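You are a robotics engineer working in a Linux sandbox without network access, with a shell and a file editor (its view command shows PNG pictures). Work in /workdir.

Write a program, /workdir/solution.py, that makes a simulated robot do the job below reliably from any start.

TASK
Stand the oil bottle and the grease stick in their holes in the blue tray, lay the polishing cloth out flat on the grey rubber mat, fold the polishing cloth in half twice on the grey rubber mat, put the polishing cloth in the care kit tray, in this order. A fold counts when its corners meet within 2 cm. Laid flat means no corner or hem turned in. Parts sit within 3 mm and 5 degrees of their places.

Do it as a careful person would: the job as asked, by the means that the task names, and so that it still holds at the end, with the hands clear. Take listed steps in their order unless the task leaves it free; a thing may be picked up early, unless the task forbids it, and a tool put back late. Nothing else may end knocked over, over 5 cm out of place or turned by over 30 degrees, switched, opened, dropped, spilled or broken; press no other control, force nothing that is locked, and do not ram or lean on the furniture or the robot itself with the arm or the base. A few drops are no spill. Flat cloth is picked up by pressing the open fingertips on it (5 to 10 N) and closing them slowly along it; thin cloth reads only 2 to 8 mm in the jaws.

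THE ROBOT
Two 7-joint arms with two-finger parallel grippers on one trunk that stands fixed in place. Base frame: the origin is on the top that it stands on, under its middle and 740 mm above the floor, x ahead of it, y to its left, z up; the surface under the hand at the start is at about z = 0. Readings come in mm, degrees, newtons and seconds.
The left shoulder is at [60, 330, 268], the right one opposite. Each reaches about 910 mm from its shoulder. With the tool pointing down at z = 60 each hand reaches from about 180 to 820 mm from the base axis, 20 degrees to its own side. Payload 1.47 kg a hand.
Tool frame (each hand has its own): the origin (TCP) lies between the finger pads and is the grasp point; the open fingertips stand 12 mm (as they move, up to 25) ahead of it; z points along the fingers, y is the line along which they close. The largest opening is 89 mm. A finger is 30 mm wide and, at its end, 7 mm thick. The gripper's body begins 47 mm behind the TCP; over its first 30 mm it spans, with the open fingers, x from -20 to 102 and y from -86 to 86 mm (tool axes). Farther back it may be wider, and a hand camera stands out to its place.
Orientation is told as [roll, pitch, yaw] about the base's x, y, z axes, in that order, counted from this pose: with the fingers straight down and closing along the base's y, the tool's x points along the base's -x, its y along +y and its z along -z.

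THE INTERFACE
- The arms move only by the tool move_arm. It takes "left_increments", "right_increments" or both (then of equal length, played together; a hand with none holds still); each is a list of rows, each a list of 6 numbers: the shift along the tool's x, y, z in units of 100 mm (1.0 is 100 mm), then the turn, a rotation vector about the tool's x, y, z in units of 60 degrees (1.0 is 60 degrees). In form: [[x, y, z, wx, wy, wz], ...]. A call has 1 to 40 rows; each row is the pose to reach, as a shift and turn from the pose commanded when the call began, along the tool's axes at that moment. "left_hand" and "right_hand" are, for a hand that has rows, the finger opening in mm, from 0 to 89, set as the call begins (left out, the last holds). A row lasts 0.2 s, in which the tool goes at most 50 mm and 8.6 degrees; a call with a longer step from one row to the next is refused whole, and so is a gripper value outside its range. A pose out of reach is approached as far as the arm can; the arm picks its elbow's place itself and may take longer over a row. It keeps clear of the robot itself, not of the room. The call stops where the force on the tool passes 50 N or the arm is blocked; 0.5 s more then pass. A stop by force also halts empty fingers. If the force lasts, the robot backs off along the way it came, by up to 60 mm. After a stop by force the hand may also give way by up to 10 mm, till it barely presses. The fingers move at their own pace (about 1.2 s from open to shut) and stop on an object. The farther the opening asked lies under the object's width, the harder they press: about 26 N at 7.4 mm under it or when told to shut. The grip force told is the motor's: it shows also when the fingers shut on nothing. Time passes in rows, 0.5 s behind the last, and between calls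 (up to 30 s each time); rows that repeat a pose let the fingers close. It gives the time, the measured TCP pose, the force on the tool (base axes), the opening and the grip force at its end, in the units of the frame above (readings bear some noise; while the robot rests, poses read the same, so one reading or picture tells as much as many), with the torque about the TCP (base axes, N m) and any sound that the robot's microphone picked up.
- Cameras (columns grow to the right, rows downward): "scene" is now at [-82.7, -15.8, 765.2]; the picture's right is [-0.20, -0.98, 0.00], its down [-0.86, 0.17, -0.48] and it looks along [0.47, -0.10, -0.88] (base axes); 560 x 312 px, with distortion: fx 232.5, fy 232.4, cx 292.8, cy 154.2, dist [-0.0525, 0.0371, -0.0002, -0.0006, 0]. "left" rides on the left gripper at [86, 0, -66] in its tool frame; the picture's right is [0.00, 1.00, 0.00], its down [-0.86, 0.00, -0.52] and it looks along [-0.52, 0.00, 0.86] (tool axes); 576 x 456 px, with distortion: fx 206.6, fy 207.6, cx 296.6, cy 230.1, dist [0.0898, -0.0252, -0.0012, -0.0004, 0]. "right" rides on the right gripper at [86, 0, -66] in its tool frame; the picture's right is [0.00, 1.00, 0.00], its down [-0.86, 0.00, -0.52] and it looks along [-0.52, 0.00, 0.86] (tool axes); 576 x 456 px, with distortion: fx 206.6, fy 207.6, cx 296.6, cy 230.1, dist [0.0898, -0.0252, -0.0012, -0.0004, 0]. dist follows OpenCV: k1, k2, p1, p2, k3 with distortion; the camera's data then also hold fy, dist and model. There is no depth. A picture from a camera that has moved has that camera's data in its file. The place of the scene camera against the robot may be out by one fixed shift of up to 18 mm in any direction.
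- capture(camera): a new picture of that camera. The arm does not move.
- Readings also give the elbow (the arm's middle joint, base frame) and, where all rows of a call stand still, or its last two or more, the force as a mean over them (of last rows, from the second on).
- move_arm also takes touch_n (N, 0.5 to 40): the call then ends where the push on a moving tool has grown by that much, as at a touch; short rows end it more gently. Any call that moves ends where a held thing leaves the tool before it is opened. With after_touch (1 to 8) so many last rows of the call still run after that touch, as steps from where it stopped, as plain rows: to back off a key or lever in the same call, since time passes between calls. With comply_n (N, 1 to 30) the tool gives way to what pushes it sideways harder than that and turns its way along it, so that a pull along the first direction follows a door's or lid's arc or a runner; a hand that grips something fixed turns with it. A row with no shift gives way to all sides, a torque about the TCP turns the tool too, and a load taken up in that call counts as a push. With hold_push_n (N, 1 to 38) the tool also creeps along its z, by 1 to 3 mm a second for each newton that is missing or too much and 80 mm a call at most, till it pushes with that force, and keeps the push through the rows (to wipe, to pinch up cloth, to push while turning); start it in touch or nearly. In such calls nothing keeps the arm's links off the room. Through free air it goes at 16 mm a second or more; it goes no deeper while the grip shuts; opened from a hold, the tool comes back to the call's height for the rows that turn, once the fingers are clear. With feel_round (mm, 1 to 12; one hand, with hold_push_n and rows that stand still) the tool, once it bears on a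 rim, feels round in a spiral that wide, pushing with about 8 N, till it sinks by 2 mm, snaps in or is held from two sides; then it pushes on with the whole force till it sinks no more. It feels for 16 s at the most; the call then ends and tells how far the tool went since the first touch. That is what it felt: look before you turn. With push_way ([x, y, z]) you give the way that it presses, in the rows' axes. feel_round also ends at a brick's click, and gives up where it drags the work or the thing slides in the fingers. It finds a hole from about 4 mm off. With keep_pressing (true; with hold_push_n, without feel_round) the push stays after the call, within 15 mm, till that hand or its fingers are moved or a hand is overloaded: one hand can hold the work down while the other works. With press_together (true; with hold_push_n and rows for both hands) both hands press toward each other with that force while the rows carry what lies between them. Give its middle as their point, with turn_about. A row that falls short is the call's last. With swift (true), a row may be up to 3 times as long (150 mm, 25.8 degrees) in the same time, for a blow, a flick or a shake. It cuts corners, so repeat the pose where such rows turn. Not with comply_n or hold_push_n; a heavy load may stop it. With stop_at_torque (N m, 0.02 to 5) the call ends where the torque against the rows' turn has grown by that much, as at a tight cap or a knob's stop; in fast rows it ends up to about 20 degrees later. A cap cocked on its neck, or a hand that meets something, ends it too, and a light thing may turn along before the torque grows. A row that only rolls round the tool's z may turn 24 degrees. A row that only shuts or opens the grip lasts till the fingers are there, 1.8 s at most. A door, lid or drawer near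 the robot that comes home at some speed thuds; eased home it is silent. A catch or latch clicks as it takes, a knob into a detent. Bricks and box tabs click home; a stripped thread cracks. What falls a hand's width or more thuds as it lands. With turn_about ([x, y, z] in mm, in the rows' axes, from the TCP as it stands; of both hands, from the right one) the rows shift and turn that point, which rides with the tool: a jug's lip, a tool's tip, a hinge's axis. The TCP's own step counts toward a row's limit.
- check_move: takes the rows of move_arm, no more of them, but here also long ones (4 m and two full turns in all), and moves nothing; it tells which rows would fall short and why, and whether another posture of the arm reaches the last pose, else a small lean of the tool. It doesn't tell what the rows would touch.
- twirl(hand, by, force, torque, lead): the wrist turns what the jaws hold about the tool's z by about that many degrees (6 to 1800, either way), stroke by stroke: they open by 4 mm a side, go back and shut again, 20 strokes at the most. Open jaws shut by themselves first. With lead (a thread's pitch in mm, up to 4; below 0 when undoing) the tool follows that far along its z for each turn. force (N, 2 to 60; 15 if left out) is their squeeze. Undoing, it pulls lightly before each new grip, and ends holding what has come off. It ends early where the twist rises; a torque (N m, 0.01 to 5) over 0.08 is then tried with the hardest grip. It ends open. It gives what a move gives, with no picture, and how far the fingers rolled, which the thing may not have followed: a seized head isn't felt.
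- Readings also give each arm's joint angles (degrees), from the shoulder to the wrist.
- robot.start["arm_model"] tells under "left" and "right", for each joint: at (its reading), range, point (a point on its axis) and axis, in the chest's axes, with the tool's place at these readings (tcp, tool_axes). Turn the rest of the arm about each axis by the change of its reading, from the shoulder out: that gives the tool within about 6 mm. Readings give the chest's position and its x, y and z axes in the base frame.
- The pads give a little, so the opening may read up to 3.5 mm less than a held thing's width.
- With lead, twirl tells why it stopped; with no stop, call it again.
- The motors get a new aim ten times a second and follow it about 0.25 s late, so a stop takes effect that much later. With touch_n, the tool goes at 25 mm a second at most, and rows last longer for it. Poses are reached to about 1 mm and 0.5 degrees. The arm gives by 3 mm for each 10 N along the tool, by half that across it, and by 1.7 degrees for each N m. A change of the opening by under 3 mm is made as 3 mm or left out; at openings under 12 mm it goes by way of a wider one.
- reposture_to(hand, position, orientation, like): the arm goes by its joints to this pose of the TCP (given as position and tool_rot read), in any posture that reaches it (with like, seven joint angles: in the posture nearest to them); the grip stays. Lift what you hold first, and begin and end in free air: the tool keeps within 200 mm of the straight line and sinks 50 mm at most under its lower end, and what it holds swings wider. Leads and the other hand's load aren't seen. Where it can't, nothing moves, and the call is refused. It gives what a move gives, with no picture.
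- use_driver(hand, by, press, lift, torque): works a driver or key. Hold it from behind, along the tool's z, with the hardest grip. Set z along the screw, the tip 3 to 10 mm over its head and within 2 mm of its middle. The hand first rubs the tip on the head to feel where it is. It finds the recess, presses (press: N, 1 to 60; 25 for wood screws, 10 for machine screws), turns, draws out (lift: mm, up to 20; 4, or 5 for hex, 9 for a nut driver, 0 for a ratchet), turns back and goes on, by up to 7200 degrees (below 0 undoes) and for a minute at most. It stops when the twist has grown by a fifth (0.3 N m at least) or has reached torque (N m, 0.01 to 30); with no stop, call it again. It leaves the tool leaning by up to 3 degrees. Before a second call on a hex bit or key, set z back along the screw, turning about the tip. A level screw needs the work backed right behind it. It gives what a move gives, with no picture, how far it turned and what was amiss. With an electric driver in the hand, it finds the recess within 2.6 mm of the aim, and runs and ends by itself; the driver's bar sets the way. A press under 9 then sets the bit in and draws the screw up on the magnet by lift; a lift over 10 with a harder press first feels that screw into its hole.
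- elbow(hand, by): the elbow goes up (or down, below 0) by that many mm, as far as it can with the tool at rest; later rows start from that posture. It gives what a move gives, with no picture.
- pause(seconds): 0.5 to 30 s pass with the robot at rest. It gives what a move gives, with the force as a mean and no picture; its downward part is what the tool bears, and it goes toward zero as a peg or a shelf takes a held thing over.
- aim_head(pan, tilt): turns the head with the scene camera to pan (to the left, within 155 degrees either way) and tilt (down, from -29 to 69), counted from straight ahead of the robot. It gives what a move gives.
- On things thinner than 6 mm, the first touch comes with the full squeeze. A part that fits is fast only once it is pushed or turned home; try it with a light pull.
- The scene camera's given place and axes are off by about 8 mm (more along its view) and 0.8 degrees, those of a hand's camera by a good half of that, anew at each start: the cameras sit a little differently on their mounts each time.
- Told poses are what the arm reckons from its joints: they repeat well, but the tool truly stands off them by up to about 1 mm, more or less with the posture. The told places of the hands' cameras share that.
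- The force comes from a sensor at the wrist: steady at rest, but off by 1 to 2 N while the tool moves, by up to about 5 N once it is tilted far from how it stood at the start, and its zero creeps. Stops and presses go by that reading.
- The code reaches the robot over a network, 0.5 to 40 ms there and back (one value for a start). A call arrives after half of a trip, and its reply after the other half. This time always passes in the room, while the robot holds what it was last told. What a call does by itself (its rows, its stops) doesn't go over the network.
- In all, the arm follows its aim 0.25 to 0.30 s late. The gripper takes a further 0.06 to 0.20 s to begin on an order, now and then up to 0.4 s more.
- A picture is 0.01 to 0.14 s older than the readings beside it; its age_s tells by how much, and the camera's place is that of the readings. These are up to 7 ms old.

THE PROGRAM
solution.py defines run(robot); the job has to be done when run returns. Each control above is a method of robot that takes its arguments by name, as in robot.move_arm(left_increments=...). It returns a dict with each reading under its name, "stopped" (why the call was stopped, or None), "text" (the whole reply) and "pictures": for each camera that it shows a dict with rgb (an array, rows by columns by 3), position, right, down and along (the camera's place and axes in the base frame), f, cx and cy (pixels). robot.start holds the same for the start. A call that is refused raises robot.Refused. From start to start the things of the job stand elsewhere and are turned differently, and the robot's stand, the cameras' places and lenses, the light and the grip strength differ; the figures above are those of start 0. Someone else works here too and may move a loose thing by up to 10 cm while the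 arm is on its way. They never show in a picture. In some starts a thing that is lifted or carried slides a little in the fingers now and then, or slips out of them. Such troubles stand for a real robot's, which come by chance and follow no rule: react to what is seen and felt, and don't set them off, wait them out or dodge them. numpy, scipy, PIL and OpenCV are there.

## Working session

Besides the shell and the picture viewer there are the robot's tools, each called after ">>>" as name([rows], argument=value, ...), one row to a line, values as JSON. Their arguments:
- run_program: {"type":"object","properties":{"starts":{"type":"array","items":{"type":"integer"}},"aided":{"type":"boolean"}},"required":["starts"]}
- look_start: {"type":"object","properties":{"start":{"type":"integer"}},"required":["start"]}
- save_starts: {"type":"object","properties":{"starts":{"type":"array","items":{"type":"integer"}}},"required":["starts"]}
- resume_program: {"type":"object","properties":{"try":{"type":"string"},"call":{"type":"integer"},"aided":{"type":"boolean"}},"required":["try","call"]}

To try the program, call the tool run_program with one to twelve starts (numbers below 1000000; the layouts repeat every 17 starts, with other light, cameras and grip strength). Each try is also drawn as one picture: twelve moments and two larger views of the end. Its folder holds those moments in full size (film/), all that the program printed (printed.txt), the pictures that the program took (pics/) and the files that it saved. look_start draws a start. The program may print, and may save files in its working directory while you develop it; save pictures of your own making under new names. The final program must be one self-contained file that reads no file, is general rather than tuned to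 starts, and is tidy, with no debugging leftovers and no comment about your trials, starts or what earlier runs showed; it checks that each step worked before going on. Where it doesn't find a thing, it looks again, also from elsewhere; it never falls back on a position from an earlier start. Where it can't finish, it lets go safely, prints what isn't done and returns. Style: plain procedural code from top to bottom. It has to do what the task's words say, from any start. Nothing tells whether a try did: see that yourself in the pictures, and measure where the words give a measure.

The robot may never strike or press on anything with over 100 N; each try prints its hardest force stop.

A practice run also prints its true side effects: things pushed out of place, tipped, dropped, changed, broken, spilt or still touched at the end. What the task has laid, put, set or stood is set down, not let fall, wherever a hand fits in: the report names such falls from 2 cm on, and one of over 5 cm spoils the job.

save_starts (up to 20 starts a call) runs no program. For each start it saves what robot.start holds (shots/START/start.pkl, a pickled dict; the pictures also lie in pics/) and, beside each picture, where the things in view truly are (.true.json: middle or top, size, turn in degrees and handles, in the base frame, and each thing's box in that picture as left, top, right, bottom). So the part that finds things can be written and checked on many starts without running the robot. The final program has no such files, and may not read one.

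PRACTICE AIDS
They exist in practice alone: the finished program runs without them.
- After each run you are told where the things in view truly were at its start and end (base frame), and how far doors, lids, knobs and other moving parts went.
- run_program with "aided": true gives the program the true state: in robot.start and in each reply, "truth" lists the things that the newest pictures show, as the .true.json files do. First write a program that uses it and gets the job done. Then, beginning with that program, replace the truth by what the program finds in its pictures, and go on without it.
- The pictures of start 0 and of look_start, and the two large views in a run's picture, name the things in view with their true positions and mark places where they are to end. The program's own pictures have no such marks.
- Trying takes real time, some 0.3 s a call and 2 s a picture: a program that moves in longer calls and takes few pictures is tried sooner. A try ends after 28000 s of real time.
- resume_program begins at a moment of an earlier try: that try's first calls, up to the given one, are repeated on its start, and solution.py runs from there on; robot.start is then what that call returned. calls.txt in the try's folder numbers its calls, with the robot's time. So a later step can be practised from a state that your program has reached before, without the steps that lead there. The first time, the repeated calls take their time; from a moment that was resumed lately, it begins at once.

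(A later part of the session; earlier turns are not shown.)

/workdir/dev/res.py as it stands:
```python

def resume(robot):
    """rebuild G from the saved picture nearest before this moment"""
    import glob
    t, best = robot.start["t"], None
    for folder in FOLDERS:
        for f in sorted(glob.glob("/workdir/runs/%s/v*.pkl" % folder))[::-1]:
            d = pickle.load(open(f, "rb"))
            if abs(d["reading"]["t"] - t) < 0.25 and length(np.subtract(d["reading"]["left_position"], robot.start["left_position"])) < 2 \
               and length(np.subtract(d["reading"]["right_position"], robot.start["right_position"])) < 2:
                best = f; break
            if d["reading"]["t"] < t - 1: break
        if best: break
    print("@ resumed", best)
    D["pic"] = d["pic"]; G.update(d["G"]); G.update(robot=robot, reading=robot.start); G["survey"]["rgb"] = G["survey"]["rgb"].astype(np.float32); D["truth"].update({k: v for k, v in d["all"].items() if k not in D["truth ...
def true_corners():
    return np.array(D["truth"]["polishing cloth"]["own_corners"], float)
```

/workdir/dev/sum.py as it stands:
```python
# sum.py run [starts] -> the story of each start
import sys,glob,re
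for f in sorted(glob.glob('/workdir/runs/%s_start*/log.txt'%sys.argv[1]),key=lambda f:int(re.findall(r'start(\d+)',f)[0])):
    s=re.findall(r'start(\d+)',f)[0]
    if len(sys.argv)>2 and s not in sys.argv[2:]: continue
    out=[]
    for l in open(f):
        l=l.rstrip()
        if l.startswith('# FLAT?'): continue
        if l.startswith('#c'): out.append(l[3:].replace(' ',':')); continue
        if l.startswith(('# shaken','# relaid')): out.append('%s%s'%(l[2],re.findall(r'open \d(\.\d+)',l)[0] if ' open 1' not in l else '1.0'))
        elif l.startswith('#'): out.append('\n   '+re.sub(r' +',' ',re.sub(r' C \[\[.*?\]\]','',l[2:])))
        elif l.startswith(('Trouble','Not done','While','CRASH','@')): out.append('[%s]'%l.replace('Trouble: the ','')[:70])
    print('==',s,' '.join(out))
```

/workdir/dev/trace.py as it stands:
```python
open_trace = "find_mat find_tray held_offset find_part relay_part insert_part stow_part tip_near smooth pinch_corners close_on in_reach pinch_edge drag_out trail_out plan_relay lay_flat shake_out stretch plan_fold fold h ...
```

```bash
cd /workdir; cat src/p3_cloth.py
```

```text
# ---------------------------------------------------------------- pinching and carrying cloth

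def fingertips(hand):
    p, R = pose_of(hand)
    return p + TIP * R[:, 2]


def yaw_now(hand):
    return yaw_and_lean(hand, *pose_of(hand))[0]


def tips_ahead(gap):
    return np.interp(gap, (0, 25, 40, 55, 70, 89), (24.6, 25.3, 24.4, 22.1, 18.8, 12.3))


def load_of(hand):
    """The force in N and the torque in N mm on a hand, in its tool's axes."""
    return np.array([reading(hand, "contact_force"), np.multiply(reading(hand, "torque"), 1000)]) @ pose_of(hand)[1]


def evening_roll(hand):
    """The roll that makes the two fingertips of a pressing hand bear alike. One that bears little slides over cloth."""
    force, torque = load_of(hand) - G["unloaded"][hand]
    gap = reading(hand, "finger_gap")
    moment = torque[0] + tips_ahead(gap) * force[1]
    return moment * (0.0012 + 0.8 / (gap / 2 + 3.5) ** 2) if gap > 5 else 0


def work_pressed(paths, gap=None, most=0.3):
    """Go on pressing, and take each hand from the first of its poses through the others."""
    rolls = {hand: turn((np.clip(evening_roll(hand), -most, most), 0, 0)) for hand in paths}
    play({hand: [(p, R @ rolls[hand]) for p, R in poses[1:]] for hand, poses in paths.items()}, gap,
         {hand: poses[0] for hand, poses in paths.items()}, hold_push_n=PUSH)


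def press_on(hands):
    """From just above the cloth, press on it with both fingertips of each hand."""
    G["unloaded"] = {hand: load_of(hand) for hand in hands}
    for _ in range(3):
        stay(hands, 6, hold_push_n=PUSH)
        if min(G["unloaded"][hand][0, 2] - load_of(hand)[0, 2] for hand in hands) > PUSH / 2:
            break
    else:
        raise RuntimeError("the fingertips met nothing to press on")
    for _ in range(3):
        if max(abs(evening_roll(hand)) for hand in hands) < 0.25:
            break
        work_pressed({hand: [pose_of(hand)] * 3 for hand in hands}, most=0.8)


def jaws_pose(hand, grip, depth, gap, z, stack=0):
    """Fingers astride an edge, with their tips at height z and the inner one a depth inside it, whatever the gap.

    The outer finger is held lower by the stack under the inner one.
    """
    edge, inward, yaw = grip
    tilt = leaning(inward, np.degrees(np.arctan2(stack, max(gap, 12) + 7)))
    pitched = (tool(yaw) @ turn((0, pitch, 0)) for pitch in sorted(range(-32, 33, 4), key=abs))
    R = tilt @ min(pitched, key=lambda R: overreach(hand, at(edge + depth / 2 * inward, MAT_Z + TIP), R, 10))
    return at(edge + (depth - max(gap, 3) / 2) * inward, z) - tips_ahead(gap) * R[:, 2], R


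def press_and_slide(grips, stances, above, stacks):
    """Come down on the cloth, and work the fingers through stances: each the inner one's depth, and the gap."""
    move({hand: [jaws_pose(hand, grip, *stances[0], ground_height(grip[0] + stances[0][0] * grip[1]) + above + rise, stacks[hand])
                 for rise in (45, 16, 0)] for hand, grip in grips.items()}, step=25, rest=2)
    press_on(grips)
    for before, after in itertools.pairwise(np.array(stances, float)):
        work_pressed({hand: [jaws_pose(hand, grip, *stance, 0, stacks[hand]) for stance in (before, (before + after) / 2, after)]
                      for hand, grip in grips.items()}, after[1])


def take_up(hands):
    """Lift what has been pinched a little. The arms spring back from pressing, and longer moves are true again."""
    G["holding"].update(dict.fromkeys(hands, 1.0))
    lifted = {hand: [shifted(hand, 14 * UP)] for hand in hands}
    try:
        move(lifted, rest=1)
    except RuntimeError:
        check_hold()
        move(lifted, step=5, rest=1)


def hover_for_pinch(grips, stances=PINCH):
    travel({hand: jaws_pose(hand, grip, *stances[0], 90) for hand, grip in grips.items()}, grip=stances[0][1], rest=1, exact=False)


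def on_one_level(picture, grip, depth, gap):
    """A grip on an edge that is still there, moved inward until its outer finger has no step to climb."""
    edge, inward, yaw = grip
    inside, outside = (colour(picture, "yellow", at(edge + np.outer(run, inward), MAT_Z)) for run in ((25, 35, 45), (-15, -22, -30)))
    if inside.max() < 0.5 or outside.min() > 0.5 and beyond_mat(edge) < -10:
        raise RuntimeError("the cloth is no longer where it was")
    for shift in range(0, 60, 3):
        finger = edge + (shift + depth - gap - 4) * inward + np.outer((-8, 8), way(bearing(inward) + 90))
        table = sum(colour(picture, name, at(finger - 8 * inward, 0)) for name in ("green", "yellow")) > 0.5
        if np.where(table | (beyond_mat(finger) < 0), ground_height(finger), -1).max() >= ground_height(edge + (shift + depth) * inward):
            return edge + shift * inward, inward, yaw
    raise RuntimeError("there is no room for a finger beside the cloth")


def close_on(grips, picture_of, above, stack=LAYER, stances=PINCH):
    """Pinch the cloth at each hand's (edge, inward, yaw), if the pictures show its edge there."""
    level = {hand: on_one_level(picture_of[hand], grip, *stances[0]) for hand, grip in grips.items()}
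    # A grip that has moved far inward has both of its fingers on the cloth.
    press_and_slide(level, stances, above, {hand: stack * (length(level[hand][0] - grips[hand][0]) < 13) for hand in grips})
    G["inward"].update({hand: bearing(inward) - yaw for hand, (_, inward, yaw) in grips.items()})
    take_up(grips)


def pinch_corners(grips):
    """Take a corner with each hand, after a close look at it."""
    hover_for_pinch(grips)
    pictures = {hand: capture(hand) for hand in grips}
    for hand, (corner, inward, yaw) in grips.items():
        seen = tip_near(pictures[hand], corner, inward, 25)
        grips[hand] = (corner if seen is None else seen, inward, yaw)
    close_on(grips, pictures, 8)


def smooth(grips, stances=SMOOTH):
    """Press the outer finger on the cloth just inside its edge, and draw it outward."""
    travel({hand: jaws_pose(hand, grip, *stances[0], 58) for hand, grip in grips.items()}, grip=stances[0][1], rest=1, exact=False)
    press_and_slide(grips, stances, 10, dict.fromkeys(grips, 0))
    move({hand: [shifted(hand, 60 * UP)] for hand in grips})


def landing(hand, spot, shift):
    """The cost and the poses of bringing shut fingertips down on a spot, aslant in the direction of a shift."""
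    tip = at(spot, ground_height(spot))
    yaw = best_yaw(hand, [tip], [bearing(shift) + 90])
    p, R = tip_pose(hand, tip, yaw)
    poses = [(p + at(-back * unit(shift), height + 15 * length(R[:2, 2])), R) for back, height in LANDING]
    return strain(hand, tip) + yaw_cost(hand, [tip], [yaw]), poses


def stroke(strokes):
    """Press each hand's shut fingertips on its spot of the cloth, and draw them along its shift."""
    ways = {hand: landing(hand, *strokes[hand])[1] for hand in strokes}
    travel({hand: poses[0] for hand, poses in ways.items()}, grip=0, rest=1, exact=False)
    move({hand: poses[1:] for hand, poses in ways.items()}, step=15, rest=1)
    press_on(strokes)
    shares = np.r_[np.linspace(0, 1, 2 + int(max(length(shift) for _, shift in strokes.values()) / 4)), 1]
    work_pressed({hand: [shifted(hand, at(share * shift, 0)) for share in shares] for hand, (_, shift) in strokes.items()})
    move({hand: [shifted(hand, 60 * UP)] for hand in strokes})


def grip_now(hand):
    """The edge that a hand holds, as it will lie when it is flat again."""
    inward = way(yaw_now(hand) + G["inward"][hand])
    return fingertips(hand)[:2] - (PINCH[-1][0] - 1.5) * inward, inward, yaw_now(hand)


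def set_free(hands):
    """Let the held corners spring open, and smooth them down."""
    grips = {hand: grip_now(hand) for hand in hands}
    release(hands, 45)
    smooth(grips)


def poses_along(hand, tips, yaws):
    """Poses for the fingertips' way on from where they are; the wrist stops short of its travel's ends."""
    turns = [wrist_turn(hand, p, yaw) for p, yaw in zip([fingertips(hand), *tips], [yaw_now(hand), *yaws])]
    turns = np.clip(np.unwrap(turns, period=360)[1:], 10, 350)
    return [tip_pose(hand, tip, azimuth(hand, tip) + SIDE[hand] * turned) for tip, turned in zip(tips, turns)]


def way_along(profile, origin, body):
    return [at(origin + s * body, MAT_Z + z) for s, z in profile]


def hem_between(left, right):
    """A line between the hands: its middle, the bearing that it faces and its width."""
    return (left + right) / 2, wrap(bearing(left - right) - 90), length((left - right)[:2])


def hem_ends(hand, middles, facings, width):
    return [middle + at(SIDE[hand] * width / 2 * way(facing + 90), 0) for middle, facing in zip(middles, facings)]


def hem_cost(middles, facing, width):
    """How awkward it is to carry a hem through these places; the arms must not come to cross."""
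    ends = {hand: hem_ends(hand, middles, [facing] * len(middles), width) for hand in HANDS}
    cost = (facing / 15) ** 2 + 3 * max(abs(facing) - 60, 0)
    for hand in HANDS:
        strains = [strain(hand, tip) for tip in ends[hand]]
        cost += max(strains) + strains[-1] + 2 * max(10 - beyond_tray(ends[hand]).min(), 0)
    return cost


def carry_hem(middles, facing=None, width=None, step=30, **options):
    """Carry what both hands hold through these places. It turns and widens on the way to the first."""
    start, facing_now, width_now = hem_between(*map(fingertips, HANDS))
    turned = 0 if facing is None else wrap(facing - facing_now)
    shares = np.linspace(0, 1, int(abs(turned) / 15) + 2)[1:]
    middles = [start + share * (middles[0] - start) for share in shares] + list(middles[1:])
    turns = turned * np.r_[shares, np.ones(len(middles) - len(shares))]
    ends = {hand: hem_ends(hand, middles, facing_now + turns, width or width_now) for hand in HANDS}
    return move({hand: poses_along(hand, ends[hand], yaw_now(hand) + turns) for hand in HANDS}, step=step, **options)


def plan_hem(ends, middles, facing):
    """The cost and the grips of taking a hem by its corners and carrying it through these places.

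    The cloth's body lies to the left of the way from the first end to the second.
    """
    body = way(bearing(ends[1] - ends[0]) + 90)
    corners = dict(zip(HANDS, sorted(ends, key=lambda end: -end[1])))
    middle, facing_now, width = hem_between(*corners.values())
    width -= CLOTH - FLAT_WIDTH
    cost = hem_cost([at(middle + 30 * body, MAT_Z)], facing_now, width) + abs(facing - facing_now) / 10
    grips = {}
    for hand, corner in corners.items():
        outward = SIDE[hand] * way(facing_now + 90)
        inward, yaw = unit(body - outward), bearing(-outward - body)
        tips = [at(corner + 30 * inward, MAT_Z), *hem_ends(hand, middles, [facing] * len(middles), width)]
        yaws = yaw + np.r_[0, np.full(len(middles), facing - facing_now)]
        # The cameras go on the outside where they can.
        costs = [yaw_cost(hand, tips, yaws), yaw_cost(hand, tips, yaws + 180) + 20]
        grips[hand] = (corner, inward, yaw + 180 * np.argmin(costs))
        pitch = np.degrees(length(jaws_pose(hand, grips[hand], *PINCH[0], MAT_Z)[1][:2, 2]))
        cost += min(costs) + strain(hand, tips[0]) + 4 * pitch
    return cost + hem_cost(middles, facing, width), grips


def side_of(ends):
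    """Whether the cloth's body lies ahead of this hem (1) or behind it (-1)."""
    return 1 if ends[0][1] > ends[1][1] else -1


def lift_hem(body, slack):
    """Peel the cloth off the table, rising toward its body so as not to drag it."""
    middle, _, width = hem_between(*map(fingertips, HANDS))
    carry_hem(way_along([(20, 45), (50, 130), (110, 320)], middle[:2], body), width=max(width - slack, min(width, APART)), step=40)


def stretch():
    """Draw the hands apart, in front of the robot, until the cloth between them is taut. Gives their distance."""
    middle = at(np.mean([G["shoulder"][hand] for hand in HANDS], 0)[:2] + (340, 0), 340)
    carry_hem([middle], 0, rest=2)
    if not carry_hem([middle], 0, 470, step=5, touch_n=3):
        raise RuntimeError("the cloth did not come taut")
    check_hold()
    return hem_between(*map(fingertips, HANDS))[2] - 8


def square_hands(side, width):
    """Turn each hand to suit a corner of the hem that they hold, with the cloth's body on this side of it."""
    carry_hem([hem_between(*map(fingertips, HANDS))[0]], width=width - 12)
    move({hand: poses_along(hand, [fingertips(hand)], [bearing((side, -SIDE[hand])) - G["inward"][hand]]) for hand in HANDS})


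# ---------------------------------------------------------------- laying the cloth out flat

def off_table(points):
    spots = at(points, 0)
    table = colour(G["survey"], "green", spots) + colour(G["survey"], "yellow", spots) > 0.5
    return np.where(table | (beyond_mat(points) < 0), 0, 60) + np.maximum(70 - beyond_tray(points), 0)


def pinch_edge(picture, outline):
    """Take the cloth by its edge, best a hand's width along a hem from a flat corner."""
    inward, unlikely = inward_of(outline, 20), np.full(len(outline), 40.0)
    for tip, sign, run in itertools.product(tips_of(picture, outline), (1, -1), range(80, 130)):
        k = (tip["index"] + sign * run) % len(outline)
        unlikely[k] = min(unlikely[k], tip["fault"] + 3 * max(run - length(outline[k] - tip["place"]), 0) + abs(run - 105) / 5)
    unlikely += np.abs(bends(outline)) / 5 + G["dice"].uniform(0, 6, len(outline))

    def grip(hand, k, slant):
        closing = way(bearing(inward[k]) + slant)
        return outline[k], closing, best_yaw(hand, [at(outline[k], 0)], [bearing(closing) + 90])

    def cost(choice):
        hand, k, _ = choice
        tip = at(outline[k] + 30 * inward[k], MAT_Z)
        return (unlikely[k] + 1.5 * strain(hand, tip) + yaw_cost(hand, [tip], [grip(*choice)[2]])
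                + off_table(outline[[k]] - 15 * inward[k])[0] / 2 - 4 * SIDE[hand])
    hand, k, slant = min(itertools.product(HANDS, range(0, len(outline), 10), (-28, 28)), key=cost)
    grips = {hand: grip(hand, k, slant)}
    hover_for_pinch(grips)
    close_on(grips, {hand: capture(hand)}, 20)


def pinch_top(outline):
    """Take only the top layer of folded cloth, off its middle."""
    box = box_of(outline)
    spot = box.mean(0) + G["dice"].choice((-1, 1), 2) * (0.22, 0.1) @ (box[1:3] - box[:2])
    hand, along = min(HANDS, key=lambda hand: strain(hand, at(spot, MAT_Z))), bearing(box[1] - box[0])
    grips = {hand: (spot - 15 * way(along), way(along), 0, best_yaw(hand, [at(spot, 0)], [along]) - along)}
    travel({hand: ridge_pose(grips[hand], RIDGE_GAPS[0], 70)}, grip=RIDGE_GAPS[0])
    press_down(grips, RIDGE_GAPS[0], 20)
    close_ridge(grips)
    take_up(grips)


def drag_out(hand):
    """Let the cloth hang from one hand and trail it out, so that a corner comes to lie at its far end."""
    def cost(choice):
        end, body = choice[0], way(SIDE[hand] * choice[1])
        tails = end + np.outer((0, 250, 350, 450), body)
        return (sum(strain(hand, tip) for tip in way_along(DRAG[::3], end, body)) + off_table(tails).sum()
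                + sum(strain(OTHER[hand], at(tail, MAT_Z)) for tail in tails[1:])
                + abs(choice[1] + 90) / 5 + length(tails[2] - G["mat"][0]) / 20)
    end, angle = min(itertools.product(grid(G["mat"][0], 240, 40).reshape(-1, 2), range(-135, -44, 15)), key=cost)
    body = way(SIDE[hand] * angle)
    tips = [at(fingertips(hand), 300)] + way_along(DRAG, end, body)
    move({hand: [tip_pose(hand, tips[0], yaw_now(hand))]
          + [tip_pose(hand, tip, azimuth(hand, tip) + SIDE[hand] * 150) for tip in tips[1:]]}, step=35)
    return end + 300 * body


def pinch_tip(hand, near, score):
    """Look at the cloth about a place and take the tip that scores best. The other hand lets go if it is in the way."""
    picture, outline = look_at_cloth(hand, near, 240)
    tips = [] if outline is None else tips_of(picture, outline)
    if not tips:
        raise RuntimeError("no corner of the cloth was seen")
    free = [tip for tip in tips if length(tip["place"] + 30 * tip["inward"] - fingertips(OTHER[hand])[:2]) > APART - 25]
    if not free:
        release([OTHER[hand]], 50)
    best = max(free or tips, key=lambda tip: score(tip["place"]) - min(tip["fault"], 30))
    corner, inward = best["place"], best["inward"]
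    pinch_corners({hand: (corner, inward, best_yaw(hand, [at(corner + 30 * inward, 0)], [bearing(inward) + 90]))})
    return inward


def trail_out(width):
    """Lay what hangs between the hands toward the robot, with its lowest tip on the mat."""
    def cost(choice):
        end, facing = choice
        lowest = end + np.outer((200, 310), way(facing))
        return (hem_cost(way_along(TRAIL[::3], end, way(facing)), facing, width)
                + off_table(lowest).sum() + np.clip(beyond_mat(lowest) + 40, 0, 60).sum() / 3
                + sum(strain(hand, at(lowest[1], MAT_Z)) for hand in HANDS))
    end, facing = min(itertools.product(grid(G["mat"][0], 240, 40).reshape(-1, 2), range(-60, 61, 20)), key=cost)
    carry_hem(way_along(TRAIL, end, way(facing)), facing, width)
    return end, way(facing)


def plan_lay(side, width):
    """The cost, way and facing of the best lay on the mat, with the body ahead of the hem (1) or behind it (-1)."""
    middle, angle = G["mat"]
    plans = []
    for facing, shift, lay in itertools.product(wrap(angle + np.arange(0, 360, 90)), (-25, 0, 25), LAYS):
        end = middle + shift * way(angle) - side * (width / 2 - 8) * way(facing)
        middles = way_along(lay, end, side * way(facing))
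        plans.append((hem_cost(middles[::3], facing, width) + abs(shift) / 3 - lay[0][0] / 4, middles, facing))
    return min(plans, key=lambda plan: plan[0])


def lay_flat(side, width):
    _, middles, facing = plan_lay(side, width)
    carry_hem(middles[:1], facing, width, rest=3)
    carry_hem(middles[1:], facing, width)
    G["cloth"], G["last hem"] = G["mat"][0], middles[-1][:2]
    set_free(HANDS)


def shake_out(picture, outline):
    """From any heap, get to two neighbouring corners: what hangs lowest is a corner."""
    folded = 0.8 * area(box_of(outline)) < area(outline) < 0.62 * CLOTH ** 2
    if folded and (beyond_mat(outline).max() < 30 or in_bay(outline)):
        pinch_top(outline)
    else:
        pinch_edge(picture, outline)
    G["cloth"] = None
    for _ in range(6):
        if len(G["holding"]) == 1:
            older, = G["holding"]
            tail, held = drag_out(older), fingertips(older)[:2]
            pinch_tip(OTHER[older], tail, lambda tip: length(tip - held))
            if older in G["holding"]:
                lift_hem(np.zeros(2), 30)
                width = stretch()
            continue
        end, body = trail_out(width)
        held = fingertips(OTHER[older])[:2]
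        release([older], 50)
        inward = pinch_tip(older, end + 170 * body, lambda tip: (tip - end) @ body - max(270 - length(tip - held), 0))
        older = OTHER[older]
        if older in G["holding"]:
            ahead = way(hem_between(*map(fingertips, HANDS))[1])
            side = np.sign(inward @ ahead)
            lift_hem(side * ahead, 30)
            width = stretch()
            if 240 < width < 320:
                square_hands(side, width)
                return lay_flat(side, stretch())
    raise RuntimeError("no two neighbouring corners were found")


def plan_relay(picture, outline):
    """The grips and the side of the best hem that looks whole and flat, or None.

    A hem that is turned in looks much the same, and stays so in the fingers: the one held last has to wait its turn.
    """
    plans = []
    for a, b in itertools.permutations(tips_of(picture, outline), 2):
        ends = np.array([a["place"], b["place"]])
        edge = np.roll(outline, -a["index"], 0)[:(b["index"] - a["index"]) % len(outline)]
        crooked = np.abs(local(edge, ends[0], bearing(ends[1] - ends[0]))[:, 1]).max()
        short = abs(length(ends[1] - ends[0]) - CLOTH)
        if short < 35 and crooked < 25 and max(a["fault"], b["fault"]) < 25 and abs(ends[1, 1] - ends[0, 1]) > 110:
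            side = side_of(ends)
            _, middles, facing = plan_lay(side, FLAT_WIDTH)
            cost, grips = plan_hem(ends, middles[::3], facing)
            cost += 250 * (G["last hem"] is not None and length(ends.mean(0) - G["last hem"]) < 90)
            plans.append((cost / 4 + short + crooked + a["fault"] + b["fault"] + G["dice"].uniform(0, 8), grips, side))
    if plans:
        travel({})
    for _, grips, side in sorted(plans, key=lambda plan: plan[0]):
        if in_reach({hand: [jaws_pose(hand, grip, *PINCH[0], z) for z in (CLEAR, MAT_Z)] for hand, grip in grips.items()}):
            return grips, side
    return None


def lay_again(grips, side):
    pinch_corners(grips)
    lift_hem(side * way(hem_between(*map(fingertips, HANDS))[1]), 5)
    lay_flat(side, stretch())


def smooth_corner(corner, inward):
    """Look closely at a corner from the side, and stroke it out if it is bent. True if it then lies flat."""
    def cost(choice):
        return strain(choice[0], spot) + yaw_cost(choice[0], [spot], [choice[1]])
    spot = at(corner + 30 * inward, MAT_Z)
    hand, yaw = choice = min(itertools.product(HANDS, bearing(inward) + np.array([-90, 90])), key=cost)
    if cost(choice) > 50:
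        return corner_seen(look_down(hand, corner + 60 * inward, 240), corner, inward)[1] < 15
    for stances in (SMOOTH, SMOOTH_LONG, SMOOTH, None):
        travel({hand: tip_pose(hand, at(corner + 15 * inward - 20 * way(yaw), 80), yaw)}, grip=89, exact=False)
        corner, fault = corner_seen(capture(hand), corner, inward)
        if fault < 6 or stances is None:
            return fault < 10
        smooth({hand: (corner, inward, yaw)}, stances)


def slack_lines(outline):
    """The lines across nearly flat cloth that are too short, worst first: each its slack, and the strokes that draw them out."""
    box = box_of(outline)
    if area(outline) < 0.84 * CLOTH ** 2 or np.abs(sides_of(box) - CLOTH).max() > 35:
        return []
    lines = []
    for k, share in itertools.product((0, 1), (0.13, 0.31, 0.5, 0.69, 0.87)):
        origin, along, size = box[k] + share * (box[k - 1] - box[k]), unit(box[k + 1] - box[k]), sides_of(box)[k]
        run, aside = local(outline, origin, bearing(along)).T
        dents = [depth[(np.abs(aside) < 10) & (depth < 60)] for depth in (run, size - run)]
        if min(map(len, dents)):
            dents = np.array([np.median(dent) for dent in dents])
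            short = CLOTH + 3 - size + dents.sum()
            pulls = short * (dents + 2) / (dents + 2).sum() + 3
            ends = [(origin + (dents[0] + 14) * along, -pulls[0] * along), (origin + (size - dents[1] - 14) * along, pulls[1] * along)]
            if short > 6:
                # Near a corner the fingers may come down on the wrinkle itself.
                lines.append((short * (1 if 0.2 < share < 0.8 else 0.7), dict(zip(HANDS, sorted(ends, key=lambda end: -end[0][1])))))
    return sorted(lines, key=lambda line: -line[0])


def can_stroke(strokes):
    costs, ways = zip(*(landing(hand, *strokes[hand]) for hand in HANDS))
    return (max(costs) + arms_crowding({hand: poses[-1] for hand, poses in zip(HANDS, ways)}) < 45
            and in_reach({hand: poses[::4] for hand, poses in zip(HANDS, ways)}))


def pull_out():
    """Draw the slack out of the cloth for as long as that helps. Gives the last picture and outline."""
    before = np.inf
    while True:
        picture, outline = find_cloth()
        lines = slack_lines(outline)
        slack = sum(short for short, _ in lines)
        strokes = slack < before - 4 and next((strokes for _, strokes in lines if can_stroke(strokes)), None)
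        if not strokes:
            return picture, outline
        stroke(strokes)
        before = slack


def lies_spread(corners):
    return corners is not None and np.abs(sides_of(corners) - CLOTH - 3).max() < 12 and beyond_mat(corners).max() < 10


def flatten():
    relays = 0
    while True:
        picture, outline = pull_out()
        corners = corners_of(outline)
        if lies_spread(corners):
            if all(smooth_corner(corner, unit(corners.mean(0) - corner)) for corner in corners):
                G["folds"] = 0
                return
            picture, outline = find_cloth()
        if G["reading"]["t"] > PATIENCE:
            raise TimeoutError("the cloth would not lie flat")
        plan = relays < 3 and area(outline) > 0.6 * CLOTH ** 2 and plan_relay(picture, outline)
        relays = relays + 1 if plan else 0
        if plan:
            lay_again(*plan)
        else:
            shake_out(picture, outline)
```

```bash
cd /workdir; python3 dev/sum.py 088 122 | cut -c1-260 | head -120; cat dev/build.sh; cat dev/x6.py | head -150
```

```text
== 122 <> s.76 <> [right hand lost its hold] <> [right hand lost its hold] [While letting go: a move kept being stopped] <> s.74 <> s.92 <25,21,19,15,6> P8/14=0.93 <25,21,16> r.93 <19,14,13,11,8,8,5> P15/10=0.93 <17,15,14,13,9,8,7> r.95 <16,14,10> r.87 <31,27,
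   STOP stopped in row 15 (left hand): the force on the tool passed its limit at 60 N (the readings are from after the stop) (ha [34.2, -17.8, -3.2, 142.2, 2.6, 51.9, -47.4] [10.9, -6.4, 28.3, 131.3, 10.7, 55.6, -26.7] [arm was stopped: stopped in row 15 (left
   STOP stopped in row 15 (left hand): the force on the tool passed its limit at 52 N (the readings are from after the stop) (ha [34.8, -17.7, -0.6, 144.3, -0.8, 50.3, -52.5] [16.7, -5.0, 28.6, 130.3, 9.3, 54.6, -28.4] [arm was stopped: stopped in row 15 (left
   STOP stopped in row 15 (right hand): the force on the tool passed its limit at 68 N (the readings are from after the stop) (h [34.7, -18.5, -1.1, 145.8, 1.4, 46.9, -59.2] [18.4, -5.1, 25.4, 130.2, 11.5, 54.4, -31.4] [arm was stopped: stopped in row 15 (righ
   STOP stopped in row 15 (left hand): the force on the tool passed its limit at 68 N (the readings are from after the stop) (ha [33.9, -19.4, -0.2, 146.2, 2.2, 47.3, -61.3] [19.3, -3.8, 23.9, 129.6, 11.4, 56.0, -31.9] [arm was stopped: stopped in row 15 (left
   STOP stopped in row 16 (right hand): the force on the tool passed its limit at 67 N (the readings are from after the stop) (h [32.3, -17.9, 1.1, 145.6, 2.2, 48.0, -59.8] [20.9, -4.6, 23.7, 130.3, 10.2, 55.4, -30.3] [arm was stopped: stopped in row 16 (right
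   STOP stopped in row 16 (right hand): the force on the tool passed its limit at 66 N (the readings are from after the stop) (h [31.2, -17.0, 2.7, 144.1, 1.3, 49.6, -57.6] [21.8, -4.9, 23.3, 130.5, 8.9, 55.0, -29.2] [arm was stopped: stopped in row 16 (right 
   STOP stopped in row 15 (left hand): the force on the tool passed its limit at 68 N (the readings are from after the stop) (ha [31.0, -17.8, 3.0, 144.7, 2.2, 49.0, -60.2] [22.0, -4.5, 22.1, 130.6, 9.7, 54.7, -30.5] [arm was stopped: stopped in row 15 (left h
   STOP stopped in row 15 (left hand): the force on the tool passed its limit at 67 N (the readings are from after the stop) (ha [30.4, -18.4, 3.6, 145.0, 2.8, 48.5, -60.7] [22.3, -4.4, 21.7, 130.3, 9.4, 55.0, -31.2] [arm was stopped: stopped in row 15 (left h
   STOP stopped in row 15 (left hand): the force on the tool passed its limit at 56 N (the readings are from after the stop) (ha [29.5, -18.5, 4.5, 144.9, 2.4, 50.1, -58.4] [23.6, -5.4, 22.4, 130.9, 8.8, 54.6, -29.4] [arm was stopped: stopped in row 15 (left h
   STOP stopped in row 15 (right hand): the force on the tool passed its limit at 66 N (the readings are from after the stop) (h [29.3, -18.3, 4.4, 145.3, 3.4, 48.3, -61.4] [22.8, -4.1, 21.3, 130.6, 10.5, 54.5, -31.3] [arm was stopped: stopped in row 15 (right
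   STOP stopped in row 16 (right hand): the force on the tool passed its limit at 51 N (the readings are from after the stop) (h [28.5, -16.8, 5.2, 143.0, 2.9, 50.8, -60.1] [23.6, -5.5, 21.6, 130.9, 8.0, 54.3, -30.8] [arm was stopped: stopped in row 16 (right 
   STOP stopped in row 15 (right hand): the force on the tool passed its limit at 50 N (the readings are from after the stop) (h [28.2, -16.7, 5.9, 142.5, 2.7, 51.6, -59.6] [23.8, -5.6, 21.2, 130.7, 8.1, 55.0, -30.5] [arm was stopped: stopped in row 15 (right 
   STOP stopped in row 15 (left hand): the force on the tool passed its limit at 68 N (the readings are from after the stop) (ha [28.0, -18.4, 5.6, 145.1, 4.0, 48.7, -61.8] [23.3, -3.8, 20.8, 130.0, 9.6, 55.2, -30.9] [arm was stopped: stopped in row 15 (left h
   STOP stopped in row 15 (right hand): the force on the tool passed its limit at 58 N (the readings are from after the stop) (h [27.7, -18.0, 5.9, 145.0, 4.0, 48.6, -61.9] [23.7, -4.8, 20.7, 130.7, 9.2, 54.4, -31.8] [arm was stopped: stopped in row 15 (right 
   STOP stopped in row 15 (left hand): the force on the tool passed its limit at 60 N (the readings are from after the stop) (ha [27.3, -18.5, 6.4, 145.2, 3.5, 49.5, -61.1] [24.4, -5.6, 21.5, 131.4, 10.1, 53.9, -30.5] [arm was stopped: stopped in row 15 (left 
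   STOP stopped in row 15 (right hand): the force on the tool passed its limit at 66 N (the readings are from after the stop) (h [27.1, -18.4, 6.6, 145.0, 4.0, 48.7, -61.8] [23.3, -3.9, 20.8, 129.9, 9.3, 55.0, -30.5] [arm was stopped: stopped in row 15 (right 
   STOP stopped in row 15 (right hand): the force on the tool passed its limit at 60 N (the readings are from after the stop) (h [26.8, -17.5, 6.5, 144.9, 4.5, 48.3, -62.9] [23.7, -5.1, 20.8, 130.8, 9.4, 54.5, -31.4] [arm was stopped: stopped in row 15 (right 
   STOP stopped in row 15 (right hand): the force on the tool passed its limit at 50 N (the readings are from after the stop) (h [26.2, -16.3, 7.8, 141.6, 3.3, 52.7, -59.3] [23.9, -5.8, 21.1, 130.8, 7.2, 54.8, -30.1] [arm was stopped: stopped in row 15 (right 
   STOP stopped in row 3 (left hand): the force on the tool passed its limit at 70 N (the readings are from after the stop) (han [24.1, -13.7, 9.0, 136.0, -2.4, 58.1, -53.7] [22.0, -5.1, 20.4, 125.0, 0.7, 60.0, -25.9] [arm was stopped: stopped in row 3 (left h
#!/bin/bash
# build.sh [extra.py]  -> dev solution with hooks
cd /workdir
cat src/p[0-9]*.py dev/trace.py dev/res.py $(for f in "$@"; do echo dev/$f; done) dev/hooks.py > solution.py
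python3 -m py_compile solution.py && wc -l solution.py
PATIENCE = 880
import os
START = int(os.getcwd().split("start")[-1]) if "start" in os.getcwd().split("/")[-1] else 0
def _after(name, text, then=None):
    f = globals()[name]
    def _w(*a, **k):
        out = f(*a, **k)
        print(text(*a), "t%.0f" % G["reading"]["t"], _cloth())
        if then: then()
        return out
    globals()[name] = _w
_after("shake_out", lambda *a: "# shaken")
_after("lay_again", lambda *a: "# relaid")
_after("pinch_top", lambda *a: "# TOP PINCHED")
_after("lies_spread", lambda c: "# FLAT? " + ("none" if c is None else "%s mat %.0f" % (sides_of(c).round(), beyond_mat(c).max())))
_sl = slack_lines
def slack_lines(outline):
    lines = _sl(outline); print("#c <%s>" % ",".join("%.0f" % s for s, _ in lines)); return lines
_st = stroke
def stroke(strokes):
    _st(strokes)
    if G["folds"] == 2: say("STROKED %s" % [s.round().tolist() for _, s in strokes.values()])
    else: print("#c P%s=%.2f" % ("/".join("%.0f" % length(s) for _, s in strokes.values()), D["truth"]["polishing cloth"]["lies_open"]))
_cs = corner_seen
def corner_seen(picture, corner, inward):
    q, fault = _cs(picture, corner, inward); c = true_corners(); k = length(c[:, :2] - q).argmin()
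    print("#c %d f%.0f(%.0f,z%.0f)" % (k, fault, length(c[k, :2] - q), c[k, 2]))
    return q, fault
_after("flatten", lambda: "# FLAT sides %s z %s" % (sides_of(true_corners()).round(), true_corners()[:, 2]))
_pl = play
def play(*a, **k):
    s = _pl(*a, **k)
    if s and "touch_n" not in k and "left the tool" not in s: print("# STOP", s[:120], reading("left", "joint angles"), reading("right", "joint angles"))
    return s
_ld = lay_down
def lay_down(grips, stations):
    centre, facing, _ = hem_between(*map(fingertips, HANDS)); ahead = (true_corners()[:, :2] - centre[:2]) @ way(facing)
    _ld(grips, stations)
    body = unit((stations[4][0] - stations[-1][0])[:2]); side = np.sign(body @ way(hem_between(*map(fingertips, HANDS))[1]))
    G["tops"] = G.get("tops", [])[-1:] + [side * ahead > 0]
    G["roll"] = np.degrees(np.arccos(stations[-1][1][2, 2]))
def layers_true():
    t1, t2 = G["tops"]; return true_corners()[np.argsort(np.where(t2, np.where(t1, 3, 2), np.where(t1, 0, 1)))]
def frame():
    return np.array([G["body"], way(bearing(G["body"]) + G["loose"])])
def offs():
    c = layers_true(); l = (c[:, :2] - c[:3, :2].mean(0)) @ frame().T
    return " ".join("(%3.0f %3.0f z%2.0f)" % (*p, z) for p, z in zip(l, c[:, 2])) + " max %.0f" % max(length(a - b) for a in c for b in c)
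def say(what): print("# " + what, offs(), "t%.0f" % G["reading"]["t"], _cloth())
def fold1_text():
    c, top = true_corners(), G["tops"][-1]; t = way(bearing(G["body"]) + 90); out = []
    for e in (1, -1):
        ks = np.argsort(e * c[:, :2] @ t)[2:]; ks = ks[np.argsort(top[ks])]; d = c[ks[1]] - c[ks[0]]
        out.append("T-B (%3.0f out %3.0f) zB%2.0f zT%2.0f" % (d[:2] @ G["body"], e * d[:2] @ t, c[ks[0], 2], c[ks[1], 2]))
    return " | ".join(out)
_after("fold", lambda n: "# FOLD1 " + fold1_text() if n == 1 else "# FOLD2 r%.0f " % G["roll"] + offs())
_tl = top_layer_lag
def top_layer_lag(corner, axes):
    corner, lag = _tl(corner, axes); l = layers_true()[:, :2] @ axes.T
    print("#c LAG%s~%s" % (str(lag.round().astype(int).tolist()).replace(" ", ""), str((l.max(0) - l[3]).round().astype(int).tolist()).replace(" ", "")))
    return corner, lag
_rm = require_meeting
def require_meeting(lag, most):
    if FORCE.get(START) == most and not G.get("forced") and G["reading"]["t"] < 560:
        G["forced"] = True; lag = np.array([99, 0])
    _rm(lag, most)
FORCE = {120: 16, 124: 20, 128: 16, 130: 20}
_dib = draw_into_bay
def draw_into_bay(edge, inward):
    G["drawing"] = True
    try: _dib(edge, inward)
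    finally: G["drawing"] = False
    say("DRAWN")
_tu = take_up
def take_up(hands):
    if G.get("drawing"): say("pinched g%.1f" % reading("left", "finger_gap"))
    _tu(hands)
    if G.get("drawing"): print("#c gap%.1f" % reading("left", "finger_gap"))
_after("stow_cloth", lambda: "# STOWED " + offs())
```

```bash
cd /workdir; ls runs/ | tail -14; d=$(ls -d runs/088_start122*); ls $d $d/pics | head -80; cut -c1-230 $d/printed.txt | grep -v "STOP" | head -120
```

```text
087_start111
087_start112
088_start120
088_start121
088_start122
088_start123
088_start124
088_start125
088_start126
088_start127
088_start128
088_start129
088_start130
088_start131
runs/088_start122:
calls.txt
film
film.png
log.txt
pics
printed.txt
solution.py
v001_s_survey-find_mat-worked.pkl
v002_r_find_mat-worked.pkl
v003_r_find_mat-worked.pkl
v004_r_find_mat-worked.pkl
v005_l_find_mat-worked.pkl
v006_l_find_mat-worked.pkl
v007_l_find_mat-worked.pkl
v008_s_survey-find_part-stow_part.pkl
v009_r_take_part-relay_part-stow_part.pkl
v010_s_survey-find_tray-stow_part.pkl
v011_l_find_tray-stow_part-worked.pkl
v012_l_take_part-insert_part-stow_par.pkl
v013_l_insert_part-stow_part-worked.pkl
v014_l_seat_part-insert_part-stow_par.pkl
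v015_l_stow_part-worked.pkl
v016_l_find_tray-stow_part.pkl
v017_s_survey-find_part-stow_part.pkl
v018_r_take_part-relay_part-stow_part.pkl
v019_l_find_tray-stow_part.pkl
v020_l_take_part-insert_part-stow_par.pkl
v021_l_insert_part-stow_part-worked.pkl
v022_l_seat_part-insert_part-stow_par.pkl
v023_l_stow_part-worked.pkl
v024_s_survey-find_cloth-pull_out.pkl
v025_r_look_at_cloth-find_cloth-pull_.pkl
v026_l_pinch_edge-shake_out-flatten-s.pkl
v027_r_look_at_cloth-pinch_tip-shake_.pkl
v028_r_pinch_corners-pinch_tip-shake_.pkl
v029_l_look_at_cloth-pinch_tip-shake_.pkl
v030_l_pinch_corners-pinch_tip-shake_.pkl
v031_l_look_at_cloth-find_cloth-pull_.pkl
v032_l_pinch_edge-shake_out-flatten-s.pkl
v033_r_look_at_cloth-pinch_tip-shake_.pkl
v034_r_pinch_corners-pinch_tip-shake_.pkl
v035_s_survey-find_cloth-pull_out.pkl
v036_l_look_at_cloth-find_cloth-pull_.pkl
v037_l_pinch_edge-shake_out-flatten-s.pkl
v038_r_look_at_cloth-pinch_tip-shake_.pkl
v039_r_pinch_corners-pinch_tip-shake_.pkl
v040_l_look_at_cloth-pinch_tip-shake_.pkl
v041_l_pinch_corners-pinch_tip-shake_.pkl
v042_r_look_at_cloth-pinch_tip-shake_.pkl
v043_r_pinch_corners-pinch_tip-shake_.pkl
v044_s_survey-find_cloth-pull_out.pkl
v045_l_look_at_cloth-find_cloth-pull_.pkl
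v046_l_pinch_edge-shake_out-flatten-s.pkl
v047_r_look_at_cloth-pinch_tip-shake_.pkl
v048_r_pinch_corners-pinch_tip-shake_.pkl
v049_l_look_at_cloth-pinch_tip-shake_.pkl
v050_l_pinch_corners-pinch_tip-shake_.pkl
v051_l_look_at_cloth-find_cloth-pull_.pkl
v052_l_pinch_edge-shake_out-flatten-s.pkl
v053_r_look_at_cloth-pinch_tip-shake_.pkl
v054_r_pinch_corners-pinch_tip-shake_.pkl
v055_l_look_at_cloth-pinch_tip-shake_.pkl
v056_l_pinch_corners-pinch_tip-shake_.pkl
v057_l_look_at_cloth-find_cloth-pull_.pkl
v058_l_look_at_cloth-find_cloth-pull_.pkl
v059_l_look_at_cloth-find_cloth-pull_.pkl
v060_l_pinch_corners-lay_again-flatte.pkl
v061_r_pinch_corners-lay_again-flatte.pkl
v062_l_look_at_cloth-find_cloth-pull_.pkl
v063_l_look_at_cloth-find_cloth-pull_.pkl
v064_l_pinch_corners-lay_again-flatte.pkl
v065_r_pinch_corners-lay_again-flatte.pkl
v066_l_look_at_cloth-find_cloth-pull_.pkl
v067_l_pinch_corners-lay_again-flatte.pkl
v068_r_pinch_corners-lay_again-flatte.pkl
v069_l_look_at_cloth-find_cloth-pull_.pkl
v070_l_look_at_cloth-find_cloth-pull_.pkl
v071_l_look_at_cloth-find_cloth-pull_.pkl
v072_l_look_at_cloth-find_cloth-pull_.pkl
END C [[163,35,4],[152,355,4],[449,390,4],[455,65,4]] top 31 open 0.87 r [190 483  53] t0 g [190 617  38] t0 real 3081
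```

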